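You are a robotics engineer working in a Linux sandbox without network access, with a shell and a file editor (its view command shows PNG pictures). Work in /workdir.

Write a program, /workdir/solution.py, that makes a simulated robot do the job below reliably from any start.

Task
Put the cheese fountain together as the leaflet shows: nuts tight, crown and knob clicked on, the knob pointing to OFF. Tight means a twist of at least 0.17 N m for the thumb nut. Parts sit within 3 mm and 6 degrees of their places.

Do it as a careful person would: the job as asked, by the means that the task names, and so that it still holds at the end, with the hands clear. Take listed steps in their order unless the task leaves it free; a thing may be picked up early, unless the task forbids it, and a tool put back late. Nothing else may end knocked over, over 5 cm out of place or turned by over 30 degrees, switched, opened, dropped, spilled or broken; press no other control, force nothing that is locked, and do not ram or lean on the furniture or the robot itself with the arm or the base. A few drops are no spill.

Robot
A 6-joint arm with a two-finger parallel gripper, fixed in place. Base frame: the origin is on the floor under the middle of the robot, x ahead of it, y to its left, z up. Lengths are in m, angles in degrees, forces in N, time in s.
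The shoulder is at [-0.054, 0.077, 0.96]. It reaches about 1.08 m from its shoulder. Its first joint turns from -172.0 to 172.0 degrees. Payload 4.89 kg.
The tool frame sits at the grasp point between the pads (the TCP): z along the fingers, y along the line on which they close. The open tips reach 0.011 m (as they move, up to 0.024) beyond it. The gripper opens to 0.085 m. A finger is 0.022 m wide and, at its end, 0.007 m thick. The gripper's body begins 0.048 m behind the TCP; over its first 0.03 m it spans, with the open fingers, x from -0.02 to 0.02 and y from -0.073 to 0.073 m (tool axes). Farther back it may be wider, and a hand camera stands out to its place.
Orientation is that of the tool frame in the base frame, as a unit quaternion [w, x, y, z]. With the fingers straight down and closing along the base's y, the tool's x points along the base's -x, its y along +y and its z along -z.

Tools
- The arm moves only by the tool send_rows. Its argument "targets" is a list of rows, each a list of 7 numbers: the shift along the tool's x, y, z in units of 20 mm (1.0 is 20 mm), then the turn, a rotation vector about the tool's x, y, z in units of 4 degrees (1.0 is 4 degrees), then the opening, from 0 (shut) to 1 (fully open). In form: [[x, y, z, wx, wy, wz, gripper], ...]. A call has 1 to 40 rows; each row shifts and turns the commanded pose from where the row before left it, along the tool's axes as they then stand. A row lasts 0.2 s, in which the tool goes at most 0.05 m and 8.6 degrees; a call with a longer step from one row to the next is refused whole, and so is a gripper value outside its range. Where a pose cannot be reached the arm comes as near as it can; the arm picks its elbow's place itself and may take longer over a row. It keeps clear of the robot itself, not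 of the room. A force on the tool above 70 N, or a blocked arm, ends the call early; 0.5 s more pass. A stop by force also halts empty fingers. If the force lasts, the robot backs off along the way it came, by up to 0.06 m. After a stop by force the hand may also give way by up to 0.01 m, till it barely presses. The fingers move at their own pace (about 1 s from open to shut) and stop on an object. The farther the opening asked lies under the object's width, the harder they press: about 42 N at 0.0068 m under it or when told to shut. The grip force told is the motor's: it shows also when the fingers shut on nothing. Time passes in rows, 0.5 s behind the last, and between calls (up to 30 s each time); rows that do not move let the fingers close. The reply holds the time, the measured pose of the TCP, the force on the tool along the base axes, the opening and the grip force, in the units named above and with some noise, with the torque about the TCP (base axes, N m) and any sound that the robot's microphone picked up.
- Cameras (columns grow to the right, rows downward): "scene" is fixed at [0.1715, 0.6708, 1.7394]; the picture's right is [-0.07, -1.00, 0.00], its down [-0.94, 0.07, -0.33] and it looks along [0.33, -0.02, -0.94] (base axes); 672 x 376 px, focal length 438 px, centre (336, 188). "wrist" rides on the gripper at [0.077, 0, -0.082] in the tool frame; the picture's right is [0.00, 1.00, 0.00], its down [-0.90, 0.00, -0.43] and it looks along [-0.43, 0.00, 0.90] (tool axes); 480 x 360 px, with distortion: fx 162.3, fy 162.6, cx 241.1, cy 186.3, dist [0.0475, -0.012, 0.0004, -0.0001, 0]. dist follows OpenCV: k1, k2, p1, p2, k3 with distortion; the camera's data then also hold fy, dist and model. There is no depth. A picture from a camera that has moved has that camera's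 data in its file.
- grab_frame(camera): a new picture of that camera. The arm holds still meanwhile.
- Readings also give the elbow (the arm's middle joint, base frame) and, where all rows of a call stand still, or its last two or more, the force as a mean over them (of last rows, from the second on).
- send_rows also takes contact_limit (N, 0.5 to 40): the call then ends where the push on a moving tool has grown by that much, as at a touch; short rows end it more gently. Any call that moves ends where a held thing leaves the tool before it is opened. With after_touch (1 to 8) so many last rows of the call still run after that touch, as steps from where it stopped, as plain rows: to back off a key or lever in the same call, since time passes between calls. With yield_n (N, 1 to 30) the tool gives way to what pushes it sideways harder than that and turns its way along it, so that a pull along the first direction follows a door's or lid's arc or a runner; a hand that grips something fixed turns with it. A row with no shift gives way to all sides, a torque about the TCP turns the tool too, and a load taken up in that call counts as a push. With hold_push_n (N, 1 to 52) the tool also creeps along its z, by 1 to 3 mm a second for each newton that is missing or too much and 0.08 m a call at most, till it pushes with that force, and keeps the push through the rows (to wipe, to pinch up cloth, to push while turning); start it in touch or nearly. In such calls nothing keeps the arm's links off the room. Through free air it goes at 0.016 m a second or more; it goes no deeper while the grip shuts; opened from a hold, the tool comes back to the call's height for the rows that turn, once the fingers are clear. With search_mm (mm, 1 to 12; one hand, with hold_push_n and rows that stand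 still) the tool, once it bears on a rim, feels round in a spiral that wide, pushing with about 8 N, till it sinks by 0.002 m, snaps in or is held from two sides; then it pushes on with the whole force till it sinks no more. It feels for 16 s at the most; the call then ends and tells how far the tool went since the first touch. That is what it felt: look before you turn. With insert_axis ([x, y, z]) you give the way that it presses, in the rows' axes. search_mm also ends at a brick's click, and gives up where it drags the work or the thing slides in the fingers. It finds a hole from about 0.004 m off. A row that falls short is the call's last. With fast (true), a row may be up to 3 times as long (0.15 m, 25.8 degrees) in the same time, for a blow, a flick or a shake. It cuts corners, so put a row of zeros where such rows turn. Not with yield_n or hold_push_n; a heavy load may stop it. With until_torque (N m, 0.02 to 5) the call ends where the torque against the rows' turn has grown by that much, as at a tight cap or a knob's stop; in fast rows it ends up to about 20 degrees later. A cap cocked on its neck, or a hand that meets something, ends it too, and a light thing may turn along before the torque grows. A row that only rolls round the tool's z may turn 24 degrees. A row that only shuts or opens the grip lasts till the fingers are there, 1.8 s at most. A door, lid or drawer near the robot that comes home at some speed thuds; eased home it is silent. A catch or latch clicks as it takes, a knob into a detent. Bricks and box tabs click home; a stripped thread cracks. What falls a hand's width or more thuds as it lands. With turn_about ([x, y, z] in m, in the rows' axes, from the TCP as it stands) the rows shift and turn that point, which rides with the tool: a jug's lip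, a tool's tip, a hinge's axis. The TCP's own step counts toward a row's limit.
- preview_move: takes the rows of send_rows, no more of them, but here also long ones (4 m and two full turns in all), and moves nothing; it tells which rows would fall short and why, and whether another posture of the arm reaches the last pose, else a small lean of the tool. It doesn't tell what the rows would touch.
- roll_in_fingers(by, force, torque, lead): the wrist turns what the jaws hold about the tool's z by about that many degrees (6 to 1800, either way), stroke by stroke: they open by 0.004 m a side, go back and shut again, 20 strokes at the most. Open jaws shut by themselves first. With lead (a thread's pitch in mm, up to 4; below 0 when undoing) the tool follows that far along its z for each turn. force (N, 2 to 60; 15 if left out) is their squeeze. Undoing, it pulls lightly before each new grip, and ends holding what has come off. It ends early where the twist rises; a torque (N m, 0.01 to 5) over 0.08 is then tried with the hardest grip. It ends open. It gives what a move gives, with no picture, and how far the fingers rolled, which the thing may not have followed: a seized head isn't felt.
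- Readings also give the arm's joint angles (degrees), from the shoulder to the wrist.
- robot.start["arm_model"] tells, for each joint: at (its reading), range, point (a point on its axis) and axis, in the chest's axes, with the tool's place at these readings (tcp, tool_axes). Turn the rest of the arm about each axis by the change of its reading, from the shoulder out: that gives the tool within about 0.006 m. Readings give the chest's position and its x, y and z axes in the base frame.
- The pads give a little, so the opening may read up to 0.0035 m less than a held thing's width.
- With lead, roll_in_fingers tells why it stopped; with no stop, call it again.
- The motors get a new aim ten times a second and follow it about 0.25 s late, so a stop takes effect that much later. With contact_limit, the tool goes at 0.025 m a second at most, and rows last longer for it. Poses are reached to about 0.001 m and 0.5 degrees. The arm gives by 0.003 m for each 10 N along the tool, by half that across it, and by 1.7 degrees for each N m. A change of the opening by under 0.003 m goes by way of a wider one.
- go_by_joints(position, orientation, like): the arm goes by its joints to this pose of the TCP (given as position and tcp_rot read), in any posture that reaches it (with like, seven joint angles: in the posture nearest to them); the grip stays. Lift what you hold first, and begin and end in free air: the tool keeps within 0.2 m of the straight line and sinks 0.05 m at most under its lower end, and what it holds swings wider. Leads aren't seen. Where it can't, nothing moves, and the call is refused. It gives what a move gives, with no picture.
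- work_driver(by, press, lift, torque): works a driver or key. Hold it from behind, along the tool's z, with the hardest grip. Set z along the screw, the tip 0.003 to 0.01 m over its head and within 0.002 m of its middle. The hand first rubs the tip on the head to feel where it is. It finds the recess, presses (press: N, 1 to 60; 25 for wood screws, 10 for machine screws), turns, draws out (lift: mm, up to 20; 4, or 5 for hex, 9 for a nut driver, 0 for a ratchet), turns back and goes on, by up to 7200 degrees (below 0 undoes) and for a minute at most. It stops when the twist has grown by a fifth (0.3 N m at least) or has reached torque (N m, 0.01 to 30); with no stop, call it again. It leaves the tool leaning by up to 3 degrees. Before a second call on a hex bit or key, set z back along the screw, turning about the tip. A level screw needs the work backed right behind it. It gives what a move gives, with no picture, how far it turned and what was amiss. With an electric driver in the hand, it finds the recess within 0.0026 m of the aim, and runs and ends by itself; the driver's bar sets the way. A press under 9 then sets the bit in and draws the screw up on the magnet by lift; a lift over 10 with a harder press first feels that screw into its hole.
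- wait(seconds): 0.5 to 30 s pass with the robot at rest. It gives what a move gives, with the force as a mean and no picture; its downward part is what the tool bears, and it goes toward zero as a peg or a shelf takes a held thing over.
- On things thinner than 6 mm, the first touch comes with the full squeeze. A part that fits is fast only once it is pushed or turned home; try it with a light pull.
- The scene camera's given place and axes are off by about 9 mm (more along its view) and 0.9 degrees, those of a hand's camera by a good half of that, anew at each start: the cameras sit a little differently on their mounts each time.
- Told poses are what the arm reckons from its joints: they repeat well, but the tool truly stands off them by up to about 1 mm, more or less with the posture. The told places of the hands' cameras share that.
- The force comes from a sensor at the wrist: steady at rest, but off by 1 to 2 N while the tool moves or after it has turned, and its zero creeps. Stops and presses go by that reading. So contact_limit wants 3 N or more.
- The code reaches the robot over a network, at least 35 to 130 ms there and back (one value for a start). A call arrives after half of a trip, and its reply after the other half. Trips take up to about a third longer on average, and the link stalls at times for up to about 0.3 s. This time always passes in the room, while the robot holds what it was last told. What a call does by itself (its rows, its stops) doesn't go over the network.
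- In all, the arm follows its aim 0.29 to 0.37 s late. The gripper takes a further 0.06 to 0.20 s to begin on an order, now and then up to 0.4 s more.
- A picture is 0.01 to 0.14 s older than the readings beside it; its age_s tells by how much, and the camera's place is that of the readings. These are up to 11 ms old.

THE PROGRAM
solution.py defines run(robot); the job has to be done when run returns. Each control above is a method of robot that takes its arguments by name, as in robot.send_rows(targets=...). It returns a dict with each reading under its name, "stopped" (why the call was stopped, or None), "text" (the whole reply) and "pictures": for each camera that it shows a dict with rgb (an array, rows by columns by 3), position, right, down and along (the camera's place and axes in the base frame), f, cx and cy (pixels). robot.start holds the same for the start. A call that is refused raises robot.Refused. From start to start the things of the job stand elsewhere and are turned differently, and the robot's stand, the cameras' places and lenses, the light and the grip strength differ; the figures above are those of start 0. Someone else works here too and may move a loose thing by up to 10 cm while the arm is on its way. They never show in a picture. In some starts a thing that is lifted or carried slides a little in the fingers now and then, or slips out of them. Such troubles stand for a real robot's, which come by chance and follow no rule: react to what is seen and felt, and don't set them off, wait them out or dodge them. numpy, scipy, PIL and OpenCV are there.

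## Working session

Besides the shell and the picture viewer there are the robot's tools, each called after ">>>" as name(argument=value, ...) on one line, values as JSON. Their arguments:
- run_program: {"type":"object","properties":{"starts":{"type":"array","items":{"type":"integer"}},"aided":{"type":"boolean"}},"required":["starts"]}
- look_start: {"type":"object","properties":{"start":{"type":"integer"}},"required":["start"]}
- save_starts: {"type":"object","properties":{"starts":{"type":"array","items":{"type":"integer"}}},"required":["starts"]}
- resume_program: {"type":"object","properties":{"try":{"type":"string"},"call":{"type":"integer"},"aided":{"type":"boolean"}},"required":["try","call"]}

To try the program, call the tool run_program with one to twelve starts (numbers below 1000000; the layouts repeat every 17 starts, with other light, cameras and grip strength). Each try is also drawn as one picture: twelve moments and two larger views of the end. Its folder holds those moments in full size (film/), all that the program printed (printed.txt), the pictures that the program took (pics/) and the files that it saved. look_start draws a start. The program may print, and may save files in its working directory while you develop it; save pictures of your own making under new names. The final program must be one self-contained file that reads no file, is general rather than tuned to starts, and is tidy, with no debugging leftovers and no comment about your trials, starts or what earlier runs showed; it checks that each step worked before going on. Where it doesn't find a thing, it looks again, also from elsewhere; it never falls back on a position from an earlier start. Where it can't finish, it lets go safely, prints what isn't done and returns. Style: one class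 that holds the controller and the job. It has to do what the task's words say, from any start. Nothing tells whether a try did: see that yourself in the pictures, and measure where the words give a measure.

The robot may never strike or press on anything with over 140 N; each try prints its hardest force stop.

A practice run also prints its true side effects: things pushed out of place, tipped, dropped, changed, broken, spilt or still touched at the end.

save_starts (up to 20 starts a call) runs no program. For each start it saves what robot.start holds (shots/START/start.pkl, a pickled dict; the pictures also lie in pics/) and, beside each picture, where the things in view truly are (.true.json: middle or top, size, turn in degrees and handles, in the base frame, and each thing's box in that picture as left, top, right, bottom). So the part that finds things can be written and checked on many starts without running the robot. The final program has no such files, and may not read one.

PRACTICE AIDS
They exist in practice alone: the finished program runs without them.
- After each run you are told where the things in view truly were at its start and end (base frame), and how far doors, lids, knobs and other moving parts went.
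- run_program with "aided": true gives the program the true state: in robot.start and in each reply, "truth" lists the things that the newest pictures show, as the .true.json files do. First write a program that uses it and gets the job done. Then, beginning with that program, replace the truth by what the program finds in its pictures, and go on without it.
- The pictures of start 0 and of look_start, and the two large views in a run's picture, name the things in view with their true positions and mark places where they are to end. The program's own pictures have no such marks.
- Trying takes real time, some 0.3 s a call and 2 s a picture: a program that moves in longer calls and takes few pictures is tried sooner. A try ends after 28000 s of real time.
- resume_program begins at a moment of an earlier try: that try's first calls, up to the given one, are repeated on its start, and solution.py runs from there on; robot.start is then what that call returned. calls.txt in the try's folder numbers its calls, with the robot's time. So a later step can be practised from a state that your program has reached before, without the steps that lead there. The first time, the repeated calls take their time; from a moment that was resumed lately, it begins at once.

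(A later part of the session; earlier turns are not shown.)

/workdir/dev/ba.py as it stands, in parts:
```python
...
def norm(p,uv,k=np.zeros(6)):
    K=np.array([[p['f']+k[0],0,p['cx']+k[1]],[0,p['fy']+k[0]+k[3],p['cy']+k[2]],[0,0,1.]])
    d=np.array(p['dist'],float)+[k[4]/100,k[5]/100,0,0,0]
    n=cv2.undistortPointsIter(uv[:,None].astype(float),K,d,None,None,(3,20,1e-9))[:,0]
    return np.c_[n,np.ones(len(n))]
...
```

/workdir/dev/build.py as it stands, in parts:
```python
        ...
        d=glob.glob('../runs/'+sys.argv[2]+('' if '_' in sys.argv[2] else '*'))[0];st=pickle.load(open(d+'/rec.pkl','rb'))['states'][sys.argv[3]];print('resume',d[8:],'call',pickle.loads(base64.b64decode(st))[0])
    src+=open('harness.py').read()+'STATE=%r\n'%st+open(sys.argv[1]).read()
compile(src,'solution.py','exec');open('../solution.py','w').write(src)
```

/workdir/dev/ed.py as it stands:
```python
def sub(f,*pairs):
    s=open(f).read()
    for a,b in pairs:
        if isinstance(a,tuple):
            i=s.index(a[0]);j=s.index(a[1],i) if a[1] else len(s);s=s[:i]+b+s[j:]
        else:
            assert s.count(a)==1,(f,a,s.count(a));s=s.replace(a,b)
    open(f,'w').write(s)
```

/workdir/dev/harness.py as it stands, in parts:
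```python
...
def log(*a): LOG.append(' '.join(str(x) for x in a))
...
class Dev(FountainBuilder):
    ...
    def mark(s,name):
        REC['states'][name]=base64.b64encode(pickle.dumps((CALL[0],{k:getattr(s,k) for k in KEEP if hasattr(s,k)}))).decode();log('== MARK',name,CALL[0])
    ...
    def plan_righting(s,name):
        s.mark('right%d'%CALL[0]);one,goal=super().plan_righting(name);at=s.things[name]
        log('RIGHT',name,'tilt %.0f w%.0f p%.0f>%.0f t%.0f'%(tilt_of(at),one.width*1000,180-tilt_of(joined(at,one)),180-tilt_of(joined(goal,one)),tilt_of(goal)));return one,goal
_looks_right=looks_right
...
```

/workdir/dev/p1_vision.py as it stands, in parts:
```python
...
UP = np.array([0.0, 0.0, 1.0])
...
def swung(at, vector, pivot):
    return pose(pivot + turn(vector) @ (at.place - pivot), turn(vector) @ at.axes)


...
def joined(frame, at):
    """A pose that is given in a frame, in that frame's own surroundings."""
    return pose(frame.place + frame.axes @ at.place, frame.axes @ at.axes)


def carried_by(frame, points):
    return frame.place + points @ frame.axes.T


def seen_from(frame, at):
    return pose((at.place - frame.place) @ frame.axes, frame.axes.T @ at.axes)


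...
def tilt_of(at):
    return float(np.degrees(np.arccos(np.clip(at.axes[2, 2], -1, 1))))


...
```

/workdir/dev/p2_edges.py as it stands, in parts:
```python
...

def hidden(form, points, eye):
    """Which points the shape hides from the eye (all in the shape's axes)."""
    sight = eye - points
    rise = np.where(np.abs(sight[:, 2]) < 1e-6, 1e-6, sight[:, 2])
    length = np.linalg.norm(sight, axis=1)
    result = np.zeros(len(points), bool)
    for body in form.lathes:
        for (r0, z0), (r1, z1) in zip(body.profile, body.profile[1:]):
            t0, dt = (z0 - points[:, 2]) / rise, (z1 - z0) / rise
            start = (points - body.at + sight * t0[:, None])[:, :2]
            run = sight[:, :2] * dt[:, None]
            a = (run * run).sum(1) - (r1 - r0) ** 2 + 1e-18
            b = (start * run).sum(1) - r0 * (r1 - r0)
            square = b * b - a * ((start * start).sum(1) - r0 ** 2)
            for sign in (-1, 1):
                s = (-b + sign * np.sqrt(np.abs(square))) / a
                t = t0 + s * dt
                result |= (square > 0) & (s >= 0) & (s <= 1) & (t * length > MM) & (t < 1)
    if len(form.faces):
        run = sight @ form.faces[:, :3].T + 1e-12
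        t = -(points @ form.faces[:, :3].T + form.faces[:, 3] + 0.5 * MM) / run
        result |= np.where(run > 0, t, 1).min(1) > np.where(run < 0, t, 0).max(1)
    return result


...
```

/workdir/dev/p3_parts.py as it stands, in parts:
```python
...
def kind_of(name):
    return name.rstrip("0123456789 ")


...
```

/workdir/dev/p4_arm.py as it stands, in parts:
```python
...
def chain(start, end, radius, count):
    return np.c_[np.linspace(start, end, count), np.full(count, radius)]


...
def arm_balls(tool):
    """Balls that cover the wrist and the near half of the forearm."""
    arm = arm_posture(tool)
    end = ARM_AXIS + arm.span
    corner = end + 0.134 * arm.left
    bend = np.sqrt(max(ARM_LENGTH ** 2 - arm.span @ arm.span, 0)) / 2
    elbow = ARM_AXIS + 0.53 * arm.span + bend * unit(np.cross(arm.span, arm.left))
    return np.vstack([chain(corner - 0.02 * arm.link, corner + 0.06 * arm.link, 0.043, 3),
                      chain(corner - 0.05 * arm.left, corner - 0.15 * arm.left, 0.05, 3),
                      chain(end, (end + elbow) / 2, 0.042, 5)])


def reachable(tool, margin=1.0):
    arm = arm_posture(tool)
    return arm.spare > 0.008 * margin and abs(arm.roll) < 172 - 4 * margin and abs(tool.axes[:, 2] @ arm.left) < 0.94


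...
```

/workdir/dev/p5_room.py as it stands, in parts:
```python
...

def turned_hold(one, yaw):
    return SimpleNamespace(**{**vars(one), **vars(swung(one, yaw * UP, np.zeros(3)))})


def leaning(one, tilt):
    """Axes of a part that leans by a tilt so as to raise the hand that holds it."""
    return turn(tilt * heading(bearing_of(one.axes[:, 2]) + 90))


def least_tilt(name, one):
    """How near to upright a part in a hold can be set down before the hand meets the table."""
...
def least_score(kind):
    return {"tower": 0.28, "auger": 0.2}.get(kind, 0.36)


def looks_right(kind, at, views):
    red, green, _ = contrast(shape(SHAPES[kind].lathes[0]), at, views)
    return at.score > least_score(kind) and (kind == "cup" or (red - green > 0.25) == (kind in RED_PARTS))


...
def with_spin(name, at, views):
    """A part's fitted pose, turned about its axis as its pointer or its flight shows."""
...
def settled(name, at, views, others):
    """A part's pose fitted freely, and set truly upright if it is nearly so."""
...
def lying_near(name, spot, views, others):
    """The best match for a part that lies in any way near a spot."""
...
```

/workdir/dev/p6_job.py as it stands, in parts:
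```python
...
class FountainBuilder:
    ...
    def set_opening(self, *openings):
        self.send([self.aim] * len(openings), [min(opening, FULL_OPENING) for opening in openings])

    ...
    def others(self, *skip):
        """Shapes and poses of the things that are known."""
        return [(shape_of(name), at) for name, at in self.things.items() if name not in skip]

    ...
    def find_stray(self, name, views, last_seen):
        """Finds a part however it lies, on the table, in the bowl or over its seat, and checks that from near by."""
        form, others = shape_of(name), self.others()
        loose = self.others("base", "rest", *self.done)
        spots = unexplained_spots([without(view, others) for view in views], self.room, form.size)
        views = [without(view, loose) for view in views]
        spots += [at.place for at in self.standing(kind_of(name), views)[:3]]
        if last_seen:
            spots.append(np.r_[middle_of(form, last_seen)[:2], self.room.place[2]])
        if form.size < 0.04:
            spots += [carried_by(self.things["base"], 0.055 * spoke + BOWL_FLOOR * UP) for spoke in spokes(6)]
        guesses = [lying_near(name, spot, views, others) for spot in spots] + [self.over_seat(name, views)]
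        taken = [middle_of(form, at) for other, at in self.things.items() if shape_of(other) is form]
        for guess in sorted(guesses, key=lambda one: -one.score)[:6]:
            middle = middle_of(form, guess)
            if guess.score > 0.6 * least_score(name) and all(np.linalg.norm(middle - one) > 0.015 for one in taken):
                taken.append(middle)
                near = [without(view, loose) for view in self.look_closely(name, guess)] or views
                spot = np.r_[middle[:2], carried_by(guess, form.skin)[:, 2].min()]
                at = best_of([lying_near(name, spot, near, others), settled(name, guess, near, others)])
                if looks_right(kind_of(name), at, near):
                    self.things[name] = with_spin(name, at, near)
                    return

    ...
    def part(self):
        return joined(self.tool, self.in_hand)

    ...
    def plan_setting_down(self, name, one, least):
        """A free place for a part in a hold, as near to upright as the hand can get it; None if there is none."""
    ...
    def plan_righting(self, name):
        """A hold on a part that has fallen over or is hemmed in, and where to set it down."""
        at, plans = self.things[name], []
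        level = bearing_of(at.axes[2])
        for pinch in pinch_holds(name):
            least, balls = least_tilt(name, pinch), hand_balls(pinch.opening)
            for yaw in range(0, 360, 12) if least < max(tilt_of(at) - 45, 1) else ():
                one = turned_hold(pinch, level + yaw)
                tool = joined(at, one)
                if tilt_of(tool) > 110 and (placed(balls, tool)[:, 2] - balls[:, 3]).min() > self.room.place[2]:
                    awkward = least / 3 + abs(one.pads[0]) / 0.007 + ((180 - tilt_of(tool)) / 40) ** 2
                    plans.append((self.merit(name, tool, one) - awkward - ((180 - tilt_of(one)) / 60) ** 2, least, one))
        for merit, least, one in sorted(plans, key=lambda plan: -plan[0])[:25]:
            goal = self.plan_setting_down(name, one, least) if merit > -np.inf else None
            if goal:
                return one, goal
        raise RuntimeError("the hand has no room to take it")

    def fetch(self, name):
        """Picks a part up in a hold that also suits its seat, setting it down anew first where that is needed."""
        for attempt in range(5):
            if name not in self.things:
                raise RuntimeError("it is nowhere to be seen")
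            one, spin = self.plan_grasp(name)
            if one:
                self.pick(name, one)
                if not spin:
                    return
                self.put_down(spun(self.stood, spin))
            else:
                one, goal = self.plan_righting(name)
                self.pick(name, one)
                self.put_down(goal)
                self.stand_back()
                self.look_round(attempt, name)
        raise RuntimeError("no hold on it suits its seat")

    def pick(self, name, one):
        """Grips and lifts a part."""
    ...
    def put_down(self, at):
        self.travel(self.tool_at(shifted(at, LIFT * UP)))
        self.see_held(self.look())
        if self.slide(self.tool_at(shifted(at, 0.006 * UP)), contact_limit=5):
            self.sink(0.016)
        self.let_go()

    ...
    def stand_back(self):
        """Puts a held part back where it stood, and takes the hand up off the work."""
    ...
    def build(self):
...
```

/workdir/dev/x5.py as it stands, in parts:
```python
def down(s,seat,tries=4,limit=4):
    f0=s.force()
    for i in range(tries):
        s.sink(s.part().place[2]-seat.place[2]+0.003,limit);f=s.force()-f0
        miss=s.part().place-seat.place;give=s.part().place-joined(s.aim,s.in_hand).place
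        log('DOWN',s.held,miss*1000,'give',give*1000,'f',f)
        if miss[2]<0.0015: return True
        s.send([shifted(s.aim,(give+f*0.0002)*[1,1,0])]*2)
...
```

View /workdir/v/a.png

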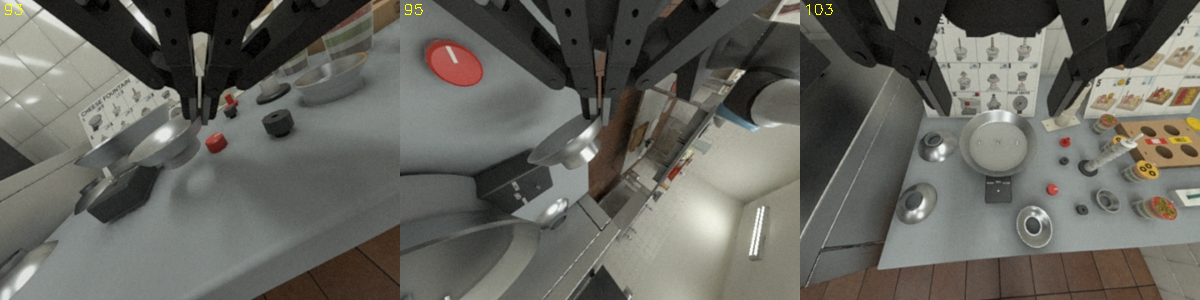

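```bash
cd /workdir/dev && for d in ../runs/0{15,17,18,19,20,21,22}_*; do [ -f $d/log.txt ] && grep '^#' $d/log.txt | grep -B1 'left the tool' | sed -E 's/ F \[.*T \[[^]]*\]//; s/<(mount|persist|build|fetch|experiment)//g; s/the held thing left the tool/SLIP/; s/  */ /g; s/stopped in //' | cut -c1-105 | paste -sd' ' | sed "s/^/$(basename $d) /; s/ -- /\n     /g" | grep SLIP; done
```

```text
015_start2 #196 403s slide<let_go 7 [ 485.1 770.6 1010.1] w71.2 g0  #198 408s travel<pick 20 [ 552.2 544.6 1029. ] w27.1 g0 row 13: SLIP {'heard': 'pop, thud'}
015_start3 #151 325s slide<pick 7 [585.1 597.8 807.6] w56.5 g28  #153 330s travel<bring 22 [ 585.1 598.1 1040.9] w0.0 g20 row 13: SLIP {'heard': 'thud, thud'}
017_start4 #73 153s slide<pick 7 [409.3 503.9 800.4] w23.9 g29  #75 156s travel<bring 23 [409.7 505.2 900.3] w0.0 g23 row 7: SLIP 
     #99 197s slide<pick 7 [408.2 502.4 799.8] w23.1 g28  #101 200s travel<bring 23 [431. 540.2 900.3] w0.0 g23 row 10: SLIP {'heard': 'thud, thud'}
017_start5 #1398 1954s slide<pick 7 [243.9 601.8 815.2] w44.4 g31  #1400 1958s travel<bring 20 [ 262.7 606.6 1077.3] w0.0 g26 row 11: SLIP {'heard': 'thud'}
018_start12 #274 777s travel<carry 5 [334.5 688.9 816.3] w49.3 g43  #275 780s travel<carry 20 [335.2 689.5 963.9] w13.6 g1 row 7: SLIP 
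018_start32 #308 904s slide<pick 7 [276.3 603.2 815.3] w44.4 g25  #310 908s travel<carry 20 [ 276.4 603.4 1062.9] w0.0 g21 row 10: SLIP {'heard': 'thud'}
019_start4 #326 809s slide<bring 5 {'contact_limit': 5} [ 469.5 748.7 1050.8] w54.1 g28  #327 811s slide<bring 14 {'contact_limit': 5} [ 469.5 748.6 1025.2] w9.6 g1 row 5: SLIP 
     #373 911s slide<pick 7 [278.7 707.4 814.9] w44.7 g27  #375 914s travel<carry 20 [ 278.6 707.4 1018.4] w0.0 g23 row 8: SLIP 
019_start5 #45 108s slide<pick 7 [765.8 627. 931.4] w36.0 g32  #47 112s travel<carry 21 [ 573.8 639.9 1169.6] w0.0 g21 row 17: SLIP {'heard': 'thud'}
022_start16 #114 372s set_opening<pick 2 [600.8 554.2 902.8] w36.8 g22  #115 375s slide<pick 8 {'contact_limit': 10} [600.5 554.3 943.3] w0.0 g18 row 8: SLIP 
```

```bash
cd /workdir/dev && export OMP_NUM_THREADS=1; python3 - <<'EOF'
from ed import sub
sub('p4_arm.py',(('''    return np.vstack([chain(corner - 0.02''','def reachable'),'''    return np.vstack([chain(corner - 0.02 * arm.link, corner + 0.06 * arm.link, 0.058, 3),
                      chain(corner - 0.05 * arm.left, corner - 0.15 * arm.left, 0.065, 3),
                      chain(end, (end + elbow) / 2, 0.055, 5)])


'''),('cover the wrist and the near half of the forearm.','cover the wrist and the near half of the forearm, with room to spare.'))
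sub('p6_job.py',
('''        loose = self.others("base", "rest", *self.done)
''','''        loose = self.others("base", *self.done)
'''),
('''            if guess.score > 0.6 * least_score(name) and all(np.linalg.norm(middle - one) > 0.015 for one in taken):
''','''            level = max(lowest(form, guess), self.room.place[2])
            if guess.score > 0.6 * least_score(name) and all(np.linalg.norm(middle - one) > 0.015 for one in taken):
'''),
(('''                spot = np.r_[middle[:2], carried_by''','''                    self.things[name] = with_spin(name, at, near)'''),'''                fits = [lying_near(name, np.r_[middle[:2], level], near, others), settled(name, guess, near, others)]
                at = max(fits, key=lambda at: at.score - 20 * max(self.room.place[2] - lowest(form, at), 0))
                if looks_right(kind_of(name), at, near) and lowest(form, at) > self.room.place[2] - 0.005:
'''),
(('''                one, goal = self.plan_righting(name)''','''                self.stand_back()'''),'''                self.pick(name, self.plan_righting(name))
                one = moved_hold(self.hold, seen_from(self.part(), self.tool))
                self.put_down(self.plan_setting_down(name, one, least_tilt(name, one)) or self.stood)
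'''),
('''            goal = self.plan_setting_down(name, one, least) if merit > -np.inf else None
            if goal:
                return one, goal
''','''            if merit > -np.inf and self.plan_setting_down(name, one, least):
                return one
'''),
('"""A hold on a part that has fallen over or is hemmed in, and where to set it down."""','"""A hold on a part that has fallen over or is hemmed in, in which it can be set down more nearly upright."""'),
('one = turned_hold(pinch, level + yaw)','one = moved_hold(pinch, swung(pinch, (level + yaw) * UP, np.zeros(3)))'),
)
sub('p5_room.py',(('def turned_hold','def leaning'),'''def moved_hold(one, at):
    return SimpleNamespace(**{**vars(one), **vars(at)})


'''))
sub('p2_edges.py',('def hidden(','''def lowest(form, at):
    return carried_by(at, form.skin)[:, 2].min()


def hidden('''))
sub('harness.py',('one,goal=super().plan_righting(name)','one=super().plan_righting(name)'),("p%.0f>%.0f t%.0f'%(tilt_of(at),one.width*1000,180-tilt_of(joined(at,one)),180-tilt_of(joined(goal,one)),tilt_of(goal)));return one,goal","p%.0f least %d'%(tilt_of(at),one.width*1000,180-tilt_of(joined(at,one)),least_tilt(name,one)));return one"))
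EOF
cat > x11.py <<'EOF'
DROPPED=set(SKIP:=())
def experiment(s):
    work=s.see_work
    skip=['auger','tower'] if s.home.place[0]<0.1 else ['auger'] if s.home.place[0]<0.35 else []
    def see_work(name,views):
        if name not in DROPPED and name not in skip:
            DROPPED.add(name);s.mark('drop '+name);log('TIPPED',name);s.set_opening(s.width+0.006);s.set_opening(0);s.held=None;raise RuntimeError('dropped')
        return work(name,views)
    s.see_work=see_work
    s.build()
ATTEMPTS=5
EOF
python3 names.py; python3 build.py x11.py; ./D | grep -oE '^[0-9]+|[a-z0-9 ]* FAIL [a-z]*|R[0-9]+|SPIN[^ ]*|to\([^ ]*' | tr '\n' ' '
```

```text
unused {'run'}
undefined attrs set() unused methods {'build', '__init__'}
0 to(9>6,45|50,25,16,16) R96 R57 1 to(42>-24,45|50,21,16,16) R117 R84 2 to(-48>54,45|50,20,16,16) R90 R54 3 to(26>-54,45|20,21,6,16) R96 R57 4 to(6>12,45|50,25,16,16) R96 R57 5 to(-30>36,45|29,23,5,16) R141 R102 6 to(-10>24,45|50,25,16,16) R93 R54 7 to(-24>42,45|48,20,16,16) R96 R57 8 to(-38>36,45|51,22,16,16) R78 R57 9 to(-10>24,45|50,25,4,16) R117 R84 10 to(-40>60,45|50,21,16,16) R93 R48 11 to(32>-24,45|50,25,16,16) R96 R75 12 to(13>0,45|51,20,9,16) R117 R87 13 to(21>-12,45|50,20,16,16) R117 R84 14 to(-31>60,45|46,25,11,16) R135 R81 15 to(2>6,45|51,25,16,16) R117 R84 16 to(-23>42,45|51,25,16,16) R144 R105 
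```

>>> run_program(starts=[5,1,12,9,13,15], aided=true)

```text
start 5: the program ran to its end; ended at 1353 s after 475 calls; force stops 0; side effects: none; picture: runs/023_start5/film.png
truly, at the start (base frame, m): fountain base middle [0.43, 0.64, 0.789], turned -44.0 degrees; auger middle [0.641, 0.481, 0.839], turned -46.0 degrees; fountain tower middle [0.775, 0.631, 0.824], turned 70.0 degrees; large fountain tier middle [0.331, 0.835, 0.758], turned -45.0 degrees; medium fountain tier middle [0.135, 0.677, 0.756], turned 43.0 degrees; small fountain tier middle [0.245, 0.605, 0.755], turned -45.0 degrees; auger bearing middle [0.558, 0.411, 0.757], turned 126.0 degrees; thumb nut middle [0.364, 0.444, 0.751], turned -11.0 degrees; thumb nut middle [0.611, 0.578, 0.751], turned 146.0 degrees; fountain crown middle [0.522, 0.502, 0.753], turned -27.0 degrees; heat knob middle [0.472, 0.3, 0.749], turned -40.0 degrees; mini oven timer dial middle [-0.061, 0.899, 1.03], turned to 0.0 degrees (shut 0.0, open 270.0); mini oven temperature dial middle [-0.061, 0.899, 1.166], turned to 0.0 degrees (shut 0.0, open 270.0)
truly, at the end (base frame, m): fountain base middle [0.428, 0.639, 0.789], turned -42.0 degrees; auger middle [0.445, 0.657, 0.9], turned -24.0 degrees; fountain tower middle [0.444, 0.658, 0.894], turned 137.0 degrees; large fountain tier middle [0.444, 0.658, 0.869], turned -23.0 degrees; medium fountain tier middle [0.444, 0.658, 0.909], turned 22.0 degrees; small fountain tier middle [0.245, 0.605, 0.755], turned -45.0 degrees; auger bearing middle [0.558, 0.411, 0.757], turned 126.0 degrees; fountain crown middle [0.522, 0.502, 0.753], turned -27.0 degrees; heat knob middle [0.472, 0.3, 0.749], turned -40.0 degrees; fountain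 leaflet middle [0.557, 0.874, 0.873], turned -45.0 degrees; auger rest middle [0.641, 0.481, 0.754], turned -46.0 degrees
truly, parts that move: mini oven timer dial turns from 0 (shut) to 270 (open) degrees: 0 at the start, 0 to 0 on the way, 0 at the end; mini oven temperature dial turns from 0 (shut) to 270 (open) degrees: 0 at the start, 0 to 0 on the way, 0 at the end
tower it slipped out of the fingers
nut 1 it slipped out of the fingers
nut 2 it slipped out of the fingers
large tier it slipped out of the fingers
medium tier it slipped out of the fingers
medium tier the hand has no room to take it
medium tier the hand has no room to take it
medium tier the hand has no room to take it
medium tier the hand has no room to take it
Not done: medium tier, small tier, crown, bearing, knob

start 1: the program ran to its end; ended at 1251 s after 439 calls; force stops 0; side effects: none; picture: runs/023_start1/film.png
truly, at the start (base frame, m): fountain base middle [0.465, 0.67, 0.789], turned -45.0 degrees; auger middle [0.676, 0.517, 0.839], turned -76.0 degrees; fountain tower middle [0.747, 0.656, 0.824], turned 21.0 degrees; large fountain tier middle [0.361, 0.852, 0.758], turned -133.0 degrees; medium fountain tier middle [0.199, 0.75, 0.756], turned -63.0 degrees; small fountain tier middle [0.275, 0.631, 0.755], turned -50.0 degrees; auger bearing middle [0.607, 0.434, 0.757], turned 99.0 degrees; thumb nut middle [0.513, 0.396, 0.751], turned -112.0 degrees; thumb nut middle [0.383, 0.481, 0.751], turned -3.0 degrees; fountain crown middle [0.545, 0.508, 0.753], turned -41.0 degrees; heat knob middle [0.339, 0.561, 0.749], turned -136.0 degrees
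truly, at the end (base frame, m): fountain base middle [0.464, 0.671, 0.789], turned -44.0 degrees; auger middle [0.481, 0.689, 0.9], turned -54.0 degrees; fountain tower middle [0.481, 0.689, 0.894], turned -44.0 degrees; large fountain tier middle [0.481, 0.69, 0.869], turned -101.0 degrees; medium fountain tier middle [0.481, 0.689, 0.909], turned -85.0 degrees; small fountain tier middle [0.275, 0.631, 0.755], turned -50.0 degrees; auger bearing middle [0.607, 0.434, 0.757], turned 99.0 degrees; fountain crown middle [0.545, 0.508, 0.753], turned -41.0 degrees; heat knob middle [0.339, 0.561, 0.749], turned -136.0 degrees; auger rest middle [0.676, 0.517, 0.754], turned -76.0 degrees
truly, parts that move: mini oven timer dial turns from 0 (shut) to 270 (open) degrees: 0 at the start, 0 to 0 on the way, 0 at the end; mini oven temperature dial turns from 0 (shut) to 270 (open) degrees: 0 at the start, 0 to 0 on the way, 0 at the end
nut 1 it slipped out of the fingers
nut 2 it slipped out of the fingers
large tier it slipped out of the fingers
medium tier it slipped out of the fingers
medium tier the hand has no room to take it
medium tier the hand has no room to take it
medium tier the hand has no room to take it
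medium tier the hand has no room to take it
Not done: medium tier, small tier, crown, bearing, knob

start 12: the program ran to its end; ended at 1386 s after 478 calls; force stops 0; side effects: none; picture: runs/023_start12/film.png
truly, at the start (base frame, m): fountain base middle [0.525, 0.623, 0.789], turned -49.0 degrees; auger middle [0.693, 0.392, 0.839], turned -69.0 degrees; fountain tower middle [0.814, 0.555, 0.824], turned -36.0 degrees; large fountain tier middle [0.431, 0.824, 0.758], turned 137.0 degrees; medium fountain tier middle [0.281, 0.711, 0.756], turned 105.0 degrees; small fountain tier middle [0.348, 0.558, 0.755], turned -53.0 degrees; auger bearing middle [0.728, 0.49, 0.757], turned 162.0 degrees; thumb nut middle [0.561, 0.359, 0.751], turned -7.0 degrees; thumb nut middle [0.658, 0.46, 0.751], turned -134.0 degrees; fountain crown middle [0.625, 0.321, 0.753], turned 110.0 degrees; heat knob middle [0.557, 0.443, 0.749], turned -140.0 degrees
truly, at the end (base frame, m): fountain base middle [0.523, 0.623, 0.789], turned -48.0 degrees; auger middle [0.542, 0.639, 0.9], turned -44.0 degrees; fountain tower middle [0.542, 0.64, 0.894], turned -48.0 degrees; large fountain tier middle [0.542, 0.64, 0.868], turned 163.0 degrees; medium fountain tier middle [0.542, 0.639, 0.909], turned 87.0 degrees; small fountain tier middle [0.348, 0.558, 0.755], turned -53.0 degrees; auger bearing middle [0.728, 0.49, 0.757], turned 162.0 degrees; fountain crown middle [0.625, 0.321, 0.753], turned 110.0 degrees; heat knob middle [0.557, 0.443, 0.749], turned -140.0 degrees; auger rest middle [0.693, 0.392, 0.754], turned -69.0 degrees
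tower it slipped out of the fingers
nut 1 it slipped out of the fingers
nut 2 it slipped out of the fingers
large tier it slipped out of the fingers
medium tier it slipped out of the fingers
medium tier the hand has no room to take it
medium tier the hand has no room to take it
medium tier the hand has no room to take it
medium tier the hand has no room to take it
Not done: medium tier, small tier, crown, bearing, knob

start 9: the program ran to its end; ended at 1410 s after 470 calls; force stops 0; side effects: fountain large was dropped, not set down; fountain medium was dropped, not set down; fountain tower was dropped, not set down; picture: runs/023_start9/film.png
truly, at the start (base frame, m): fountain base middle [0.465, 0.67, 0.789], turned -45.0 degrees; auger middle [0.665, 0.483, 0.839], turned -48.0 degrees; fountain tower middle [0.694, 0.619, 0.824], turned -79.0 degrees; large fountain tier middle [0.378, 0.887, 0.758], turned -55.0 degrees; medium fountain tier middle [0.222, 0.759, 0.756], turned -52.0 degrees; small fountain tier middle [0.267, 0.631, 0.755], turned -44.0 degrees; auger bearing middle [0.539, 0.363, 0.757], turned 5.0 degrees; thumb nut middle [0.296, 0.549, 0.751], turned -93.0 degrees; thumb nut middle [0.395, 0.475, 0.751], turned 22.0 degrees; fountain crown middle [0.578, 0.559, 0.753], turned -43.0 degrees; heat knob middle [0.536, 0.488, 0.749], turned -100.0 degrees; hot dip cup middle [0.6, 0.31, 0.774], turned 5.0 degrees; mild dip cup middle [0.665, 0.367, 0.774], turned 105.0 degrees; tasting spoon middle [0.704, 0.237, 0.793], turned -45.0 degrees; tasting spoon middle [0.731, 0.21, 0.793], turned -45.0 degrees
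truly, at the end (base frame, m): fountain base middle [0.463, 0.671, 0.789], turned -44.0 degrees; auger middle [0.48, 0.688, 0.9], turned -32.0 degrees; fountain tower middle [0.48, 0.689, 0.894], turned -45.0 degrees; large fountain tier middle [0.48, 0.689, 0.869], turned -27.0 degrees; medium fountain tier middle [0.48, 0.689, 0.909], turned -65.0 degrees; small fountain tier middle [0.267, 0.631, 0.755], turned -44.0 degrees; auger bearing middle [0.539, 0.363, 0.757], turned 5.0 degrees; fountain crown middle [0.578, 0.559, 0.753], turned -43.0 degrees; heat knob middle [0.536, 0.488, 0.749], turned -100.0 degrees; auger rest middle [0.665, 0.483, 0.754], turned -48.0 degrees
truly, parts that move: mini oven timer dial turns from 0 (shut) to 270 (open) degrees: 0 at the start, 0 to 0 on the way, 0 at the end
auger it slipped out of the fingers
tower it slipped out of the fingers
nut 1 it slipped out of the fingers
nut 2 it slipped out of the fingers
large tier it slipped out of the fingers
medium tier it slipped out of the fingers
medium tier the hand has no room to take it
medium tier the hand has no room to take it
medium tier the hand has no room to take it
medium tier the hand has no room to take it
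Not done: medium tier, small tier, crown, bearing, knob

start 13: the program ran to its end; ended at 1432 s after 508 calls; force stops 0; side effects: fountain medium was dropped, not set down; fountain large was dropped, not set down; fountain tower was dropped, not set down; picture: runs/023_start13/film.png
truly, at the start (base frame, m): fountain base middle [0.465, 0.67, 0.789], turned -45.0 degrees; auger middle [0.643, 0.469, 0.839], turned -46.0 degrees; fountain tower middle [0.735, 0.628, 0.824], turned -11.0 degrees; large fountain tier middle [0.358, 0.85, 0.758], turned 138.0 degrees; medium fountain tier middle [0.181, 0.727, 0.756], turned -75.0 degrees; small fountain tier middle [0.294, 0.621, 0.755], turned -42.0 degrees; auger bearing middle [0.579, 0.394, 0.757], turned 47.0 degrees; thumb nut middle [0.368, 0.512, 0.751], turned 72.0 degrees; thumb nut middle [0.51, 0.455, 0.751], turned -162.0 degrees; fountain crown middle [0.577, 0.522, 0.753], turned 74.0 degrees; heat knob middle [0.461, 0.41, 0.749], turned -56.0 degrees; hot dip cup middle [0.6, 0.31, 0.774], turned 5.0 degrees; mild dip cup middle [0.665, 0.367, 0.774], turned 105.0 degrees; tasting spoon middle [0.704, 0.237, 0.793], turned -45.0 degrees; auger rest middle [0.643, 0.469, 0.754], turned -46.0 degrees; mild dip cup middle [0.723, 0.437, 0.774], turned 55.0 degrees
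truly, at the end (base frame, m): fountain base middle [0.463, 0.671, 0.789], turned -45.0 degrees; auger middle [0.48, 0.689, 0.9], turned -11.0 degrees; fountain tower middle [0.481, 0.689, 0.894], turned -44.0 degrees; large fountain tier middle [0.481, 0.69, 0.868], turned 166.0 degrees; medium fountain tier middle [0.481, 0.689, 0.909], turned -93.0 degrees; small fountain tier middle [0.294, 0.621, 0.755], turned -42.0 degrees; auger bearing middle [0.579, 0.394, 0.757], turned 47.0 degrees; fountain crown middle [0.577, 0.522, 0.753], turned 74.0 degrees; heat knob middle [0.461, 0.41, 0.749], turned -56.0 degrees; auger rest middle [0.643, 0.469, 0.754], turned -46.0 degrees
truly, parts that move: mini oven timer dial turns from 0 (shut) to 270 (open) degrees: 0 at the start, 0 to 0 on the way, 0 at the end
auger it slipped out of the fingers
tower it slipped out of the fingers
nut 1 it slipped out of the fingers
nut 2 it slipped out of the fingers
large tier it slipped out of the fingers
medium tier it slipped out of the fingers
medium tier the hand has no room to take it
medium tier the hand has no room to take it
medium tier the hand has no room to take it
medium tier the hand has no room to take it
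Not done: medium tier, small tier, crown, bearing, knob

start 15: the program ran to its end; ended at 1794 s after 636 calls; force stops 0; side effects: fountain tower was dropped, not set down; fountain medium was dropped, not set down; fountain large was dropped, not set down; picture: runs/023_start15/film.png
truly, at the start (base frame, m): fountain base middle [0.465, 0.67, 0.789], turned -45.0 degrees; auger middle [0.562, 0.527, 0.839], turned -42.0 degrees; fountain tower middle [0.708, 0.575, 0.824], turned -49.0 degrees; large fountain tier middle [0.363, 0.866, 0.758], turned -55.0 degrees; medium fountain tier middle [0.206, 0.757, 0.756], turned 50.0 degrees; small fountain tier middle [0.277, 0.607, 0.755], turned -48.0 degrees; auger bearing middle [0.734, 0.681, 0.757], turned -175.0 degrees; thumb nut middle [0.381, 0.484, 0.751], turned -131.0 degrees; thumb nut middle [0.485, 0.407, 0.751], turned -160.0 degrees; fountain crown middle [0.608, 0.43, 0.753], turned -140.0 degrees; heat knob middle [0.522, 0.47, 0.749], turned -64.0 degrees; hot dip cup middle [0.6, 0.31, 0.774], turned 5.0 degrees
truly, at the end (base frame, m): fountain base middle [0.464, 0.669, 0.789], turned -44.0 degrees; auger middle [0.481, 0.687, 0.9], turned -26.0 degrees; fountain tower middle [0.482, 0.687, 0.894], turned -44.0 degrees; large fountain tier middle [0.481, 0.687, 0.869], turned -22.0 degrees; medium fountain tier middle [0.481, 0.687, 0.909], turned 26.0 degrees; small fountain tier middle [0.481, 0.686, 0.973], turned -62.0 degrees; auger bearing middle [0.734, 0.681, 0.757], turned -175.0 degrees; fountain crown middle [0.608, 0.43, 0.753], turned -140.0 degrees; heat knob middle [0.522, 0.47, 0.749], turned -64.0 degrees; auger rest middle [0.562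, 0.527, 0.754], turned -42.0 degrees
truly, parts that move: mini oven timer dial turns from 0 (shut) to 270 (open) degrees: 0 at the start, 0 to 0 on the way, 0 at the end
auger it slipped out of the fingers
tower it slipped out of the fingers
nut 1 it slipped out of the fingers
nut 2 it slipped out of the fingers
large tier it slipped out of the fingers
medium tier it slipped out of the fingers
medium tier the hand has no room to take it
medium tier the hand has no room to take it
small tier it is not where it was
small tier it slipped out of the fingers
small tier the hand has no room to take it
small tier the hand has no room to take it
small tier the hand has no room to take it
Not done: small tier, crown, bearing, knob
```

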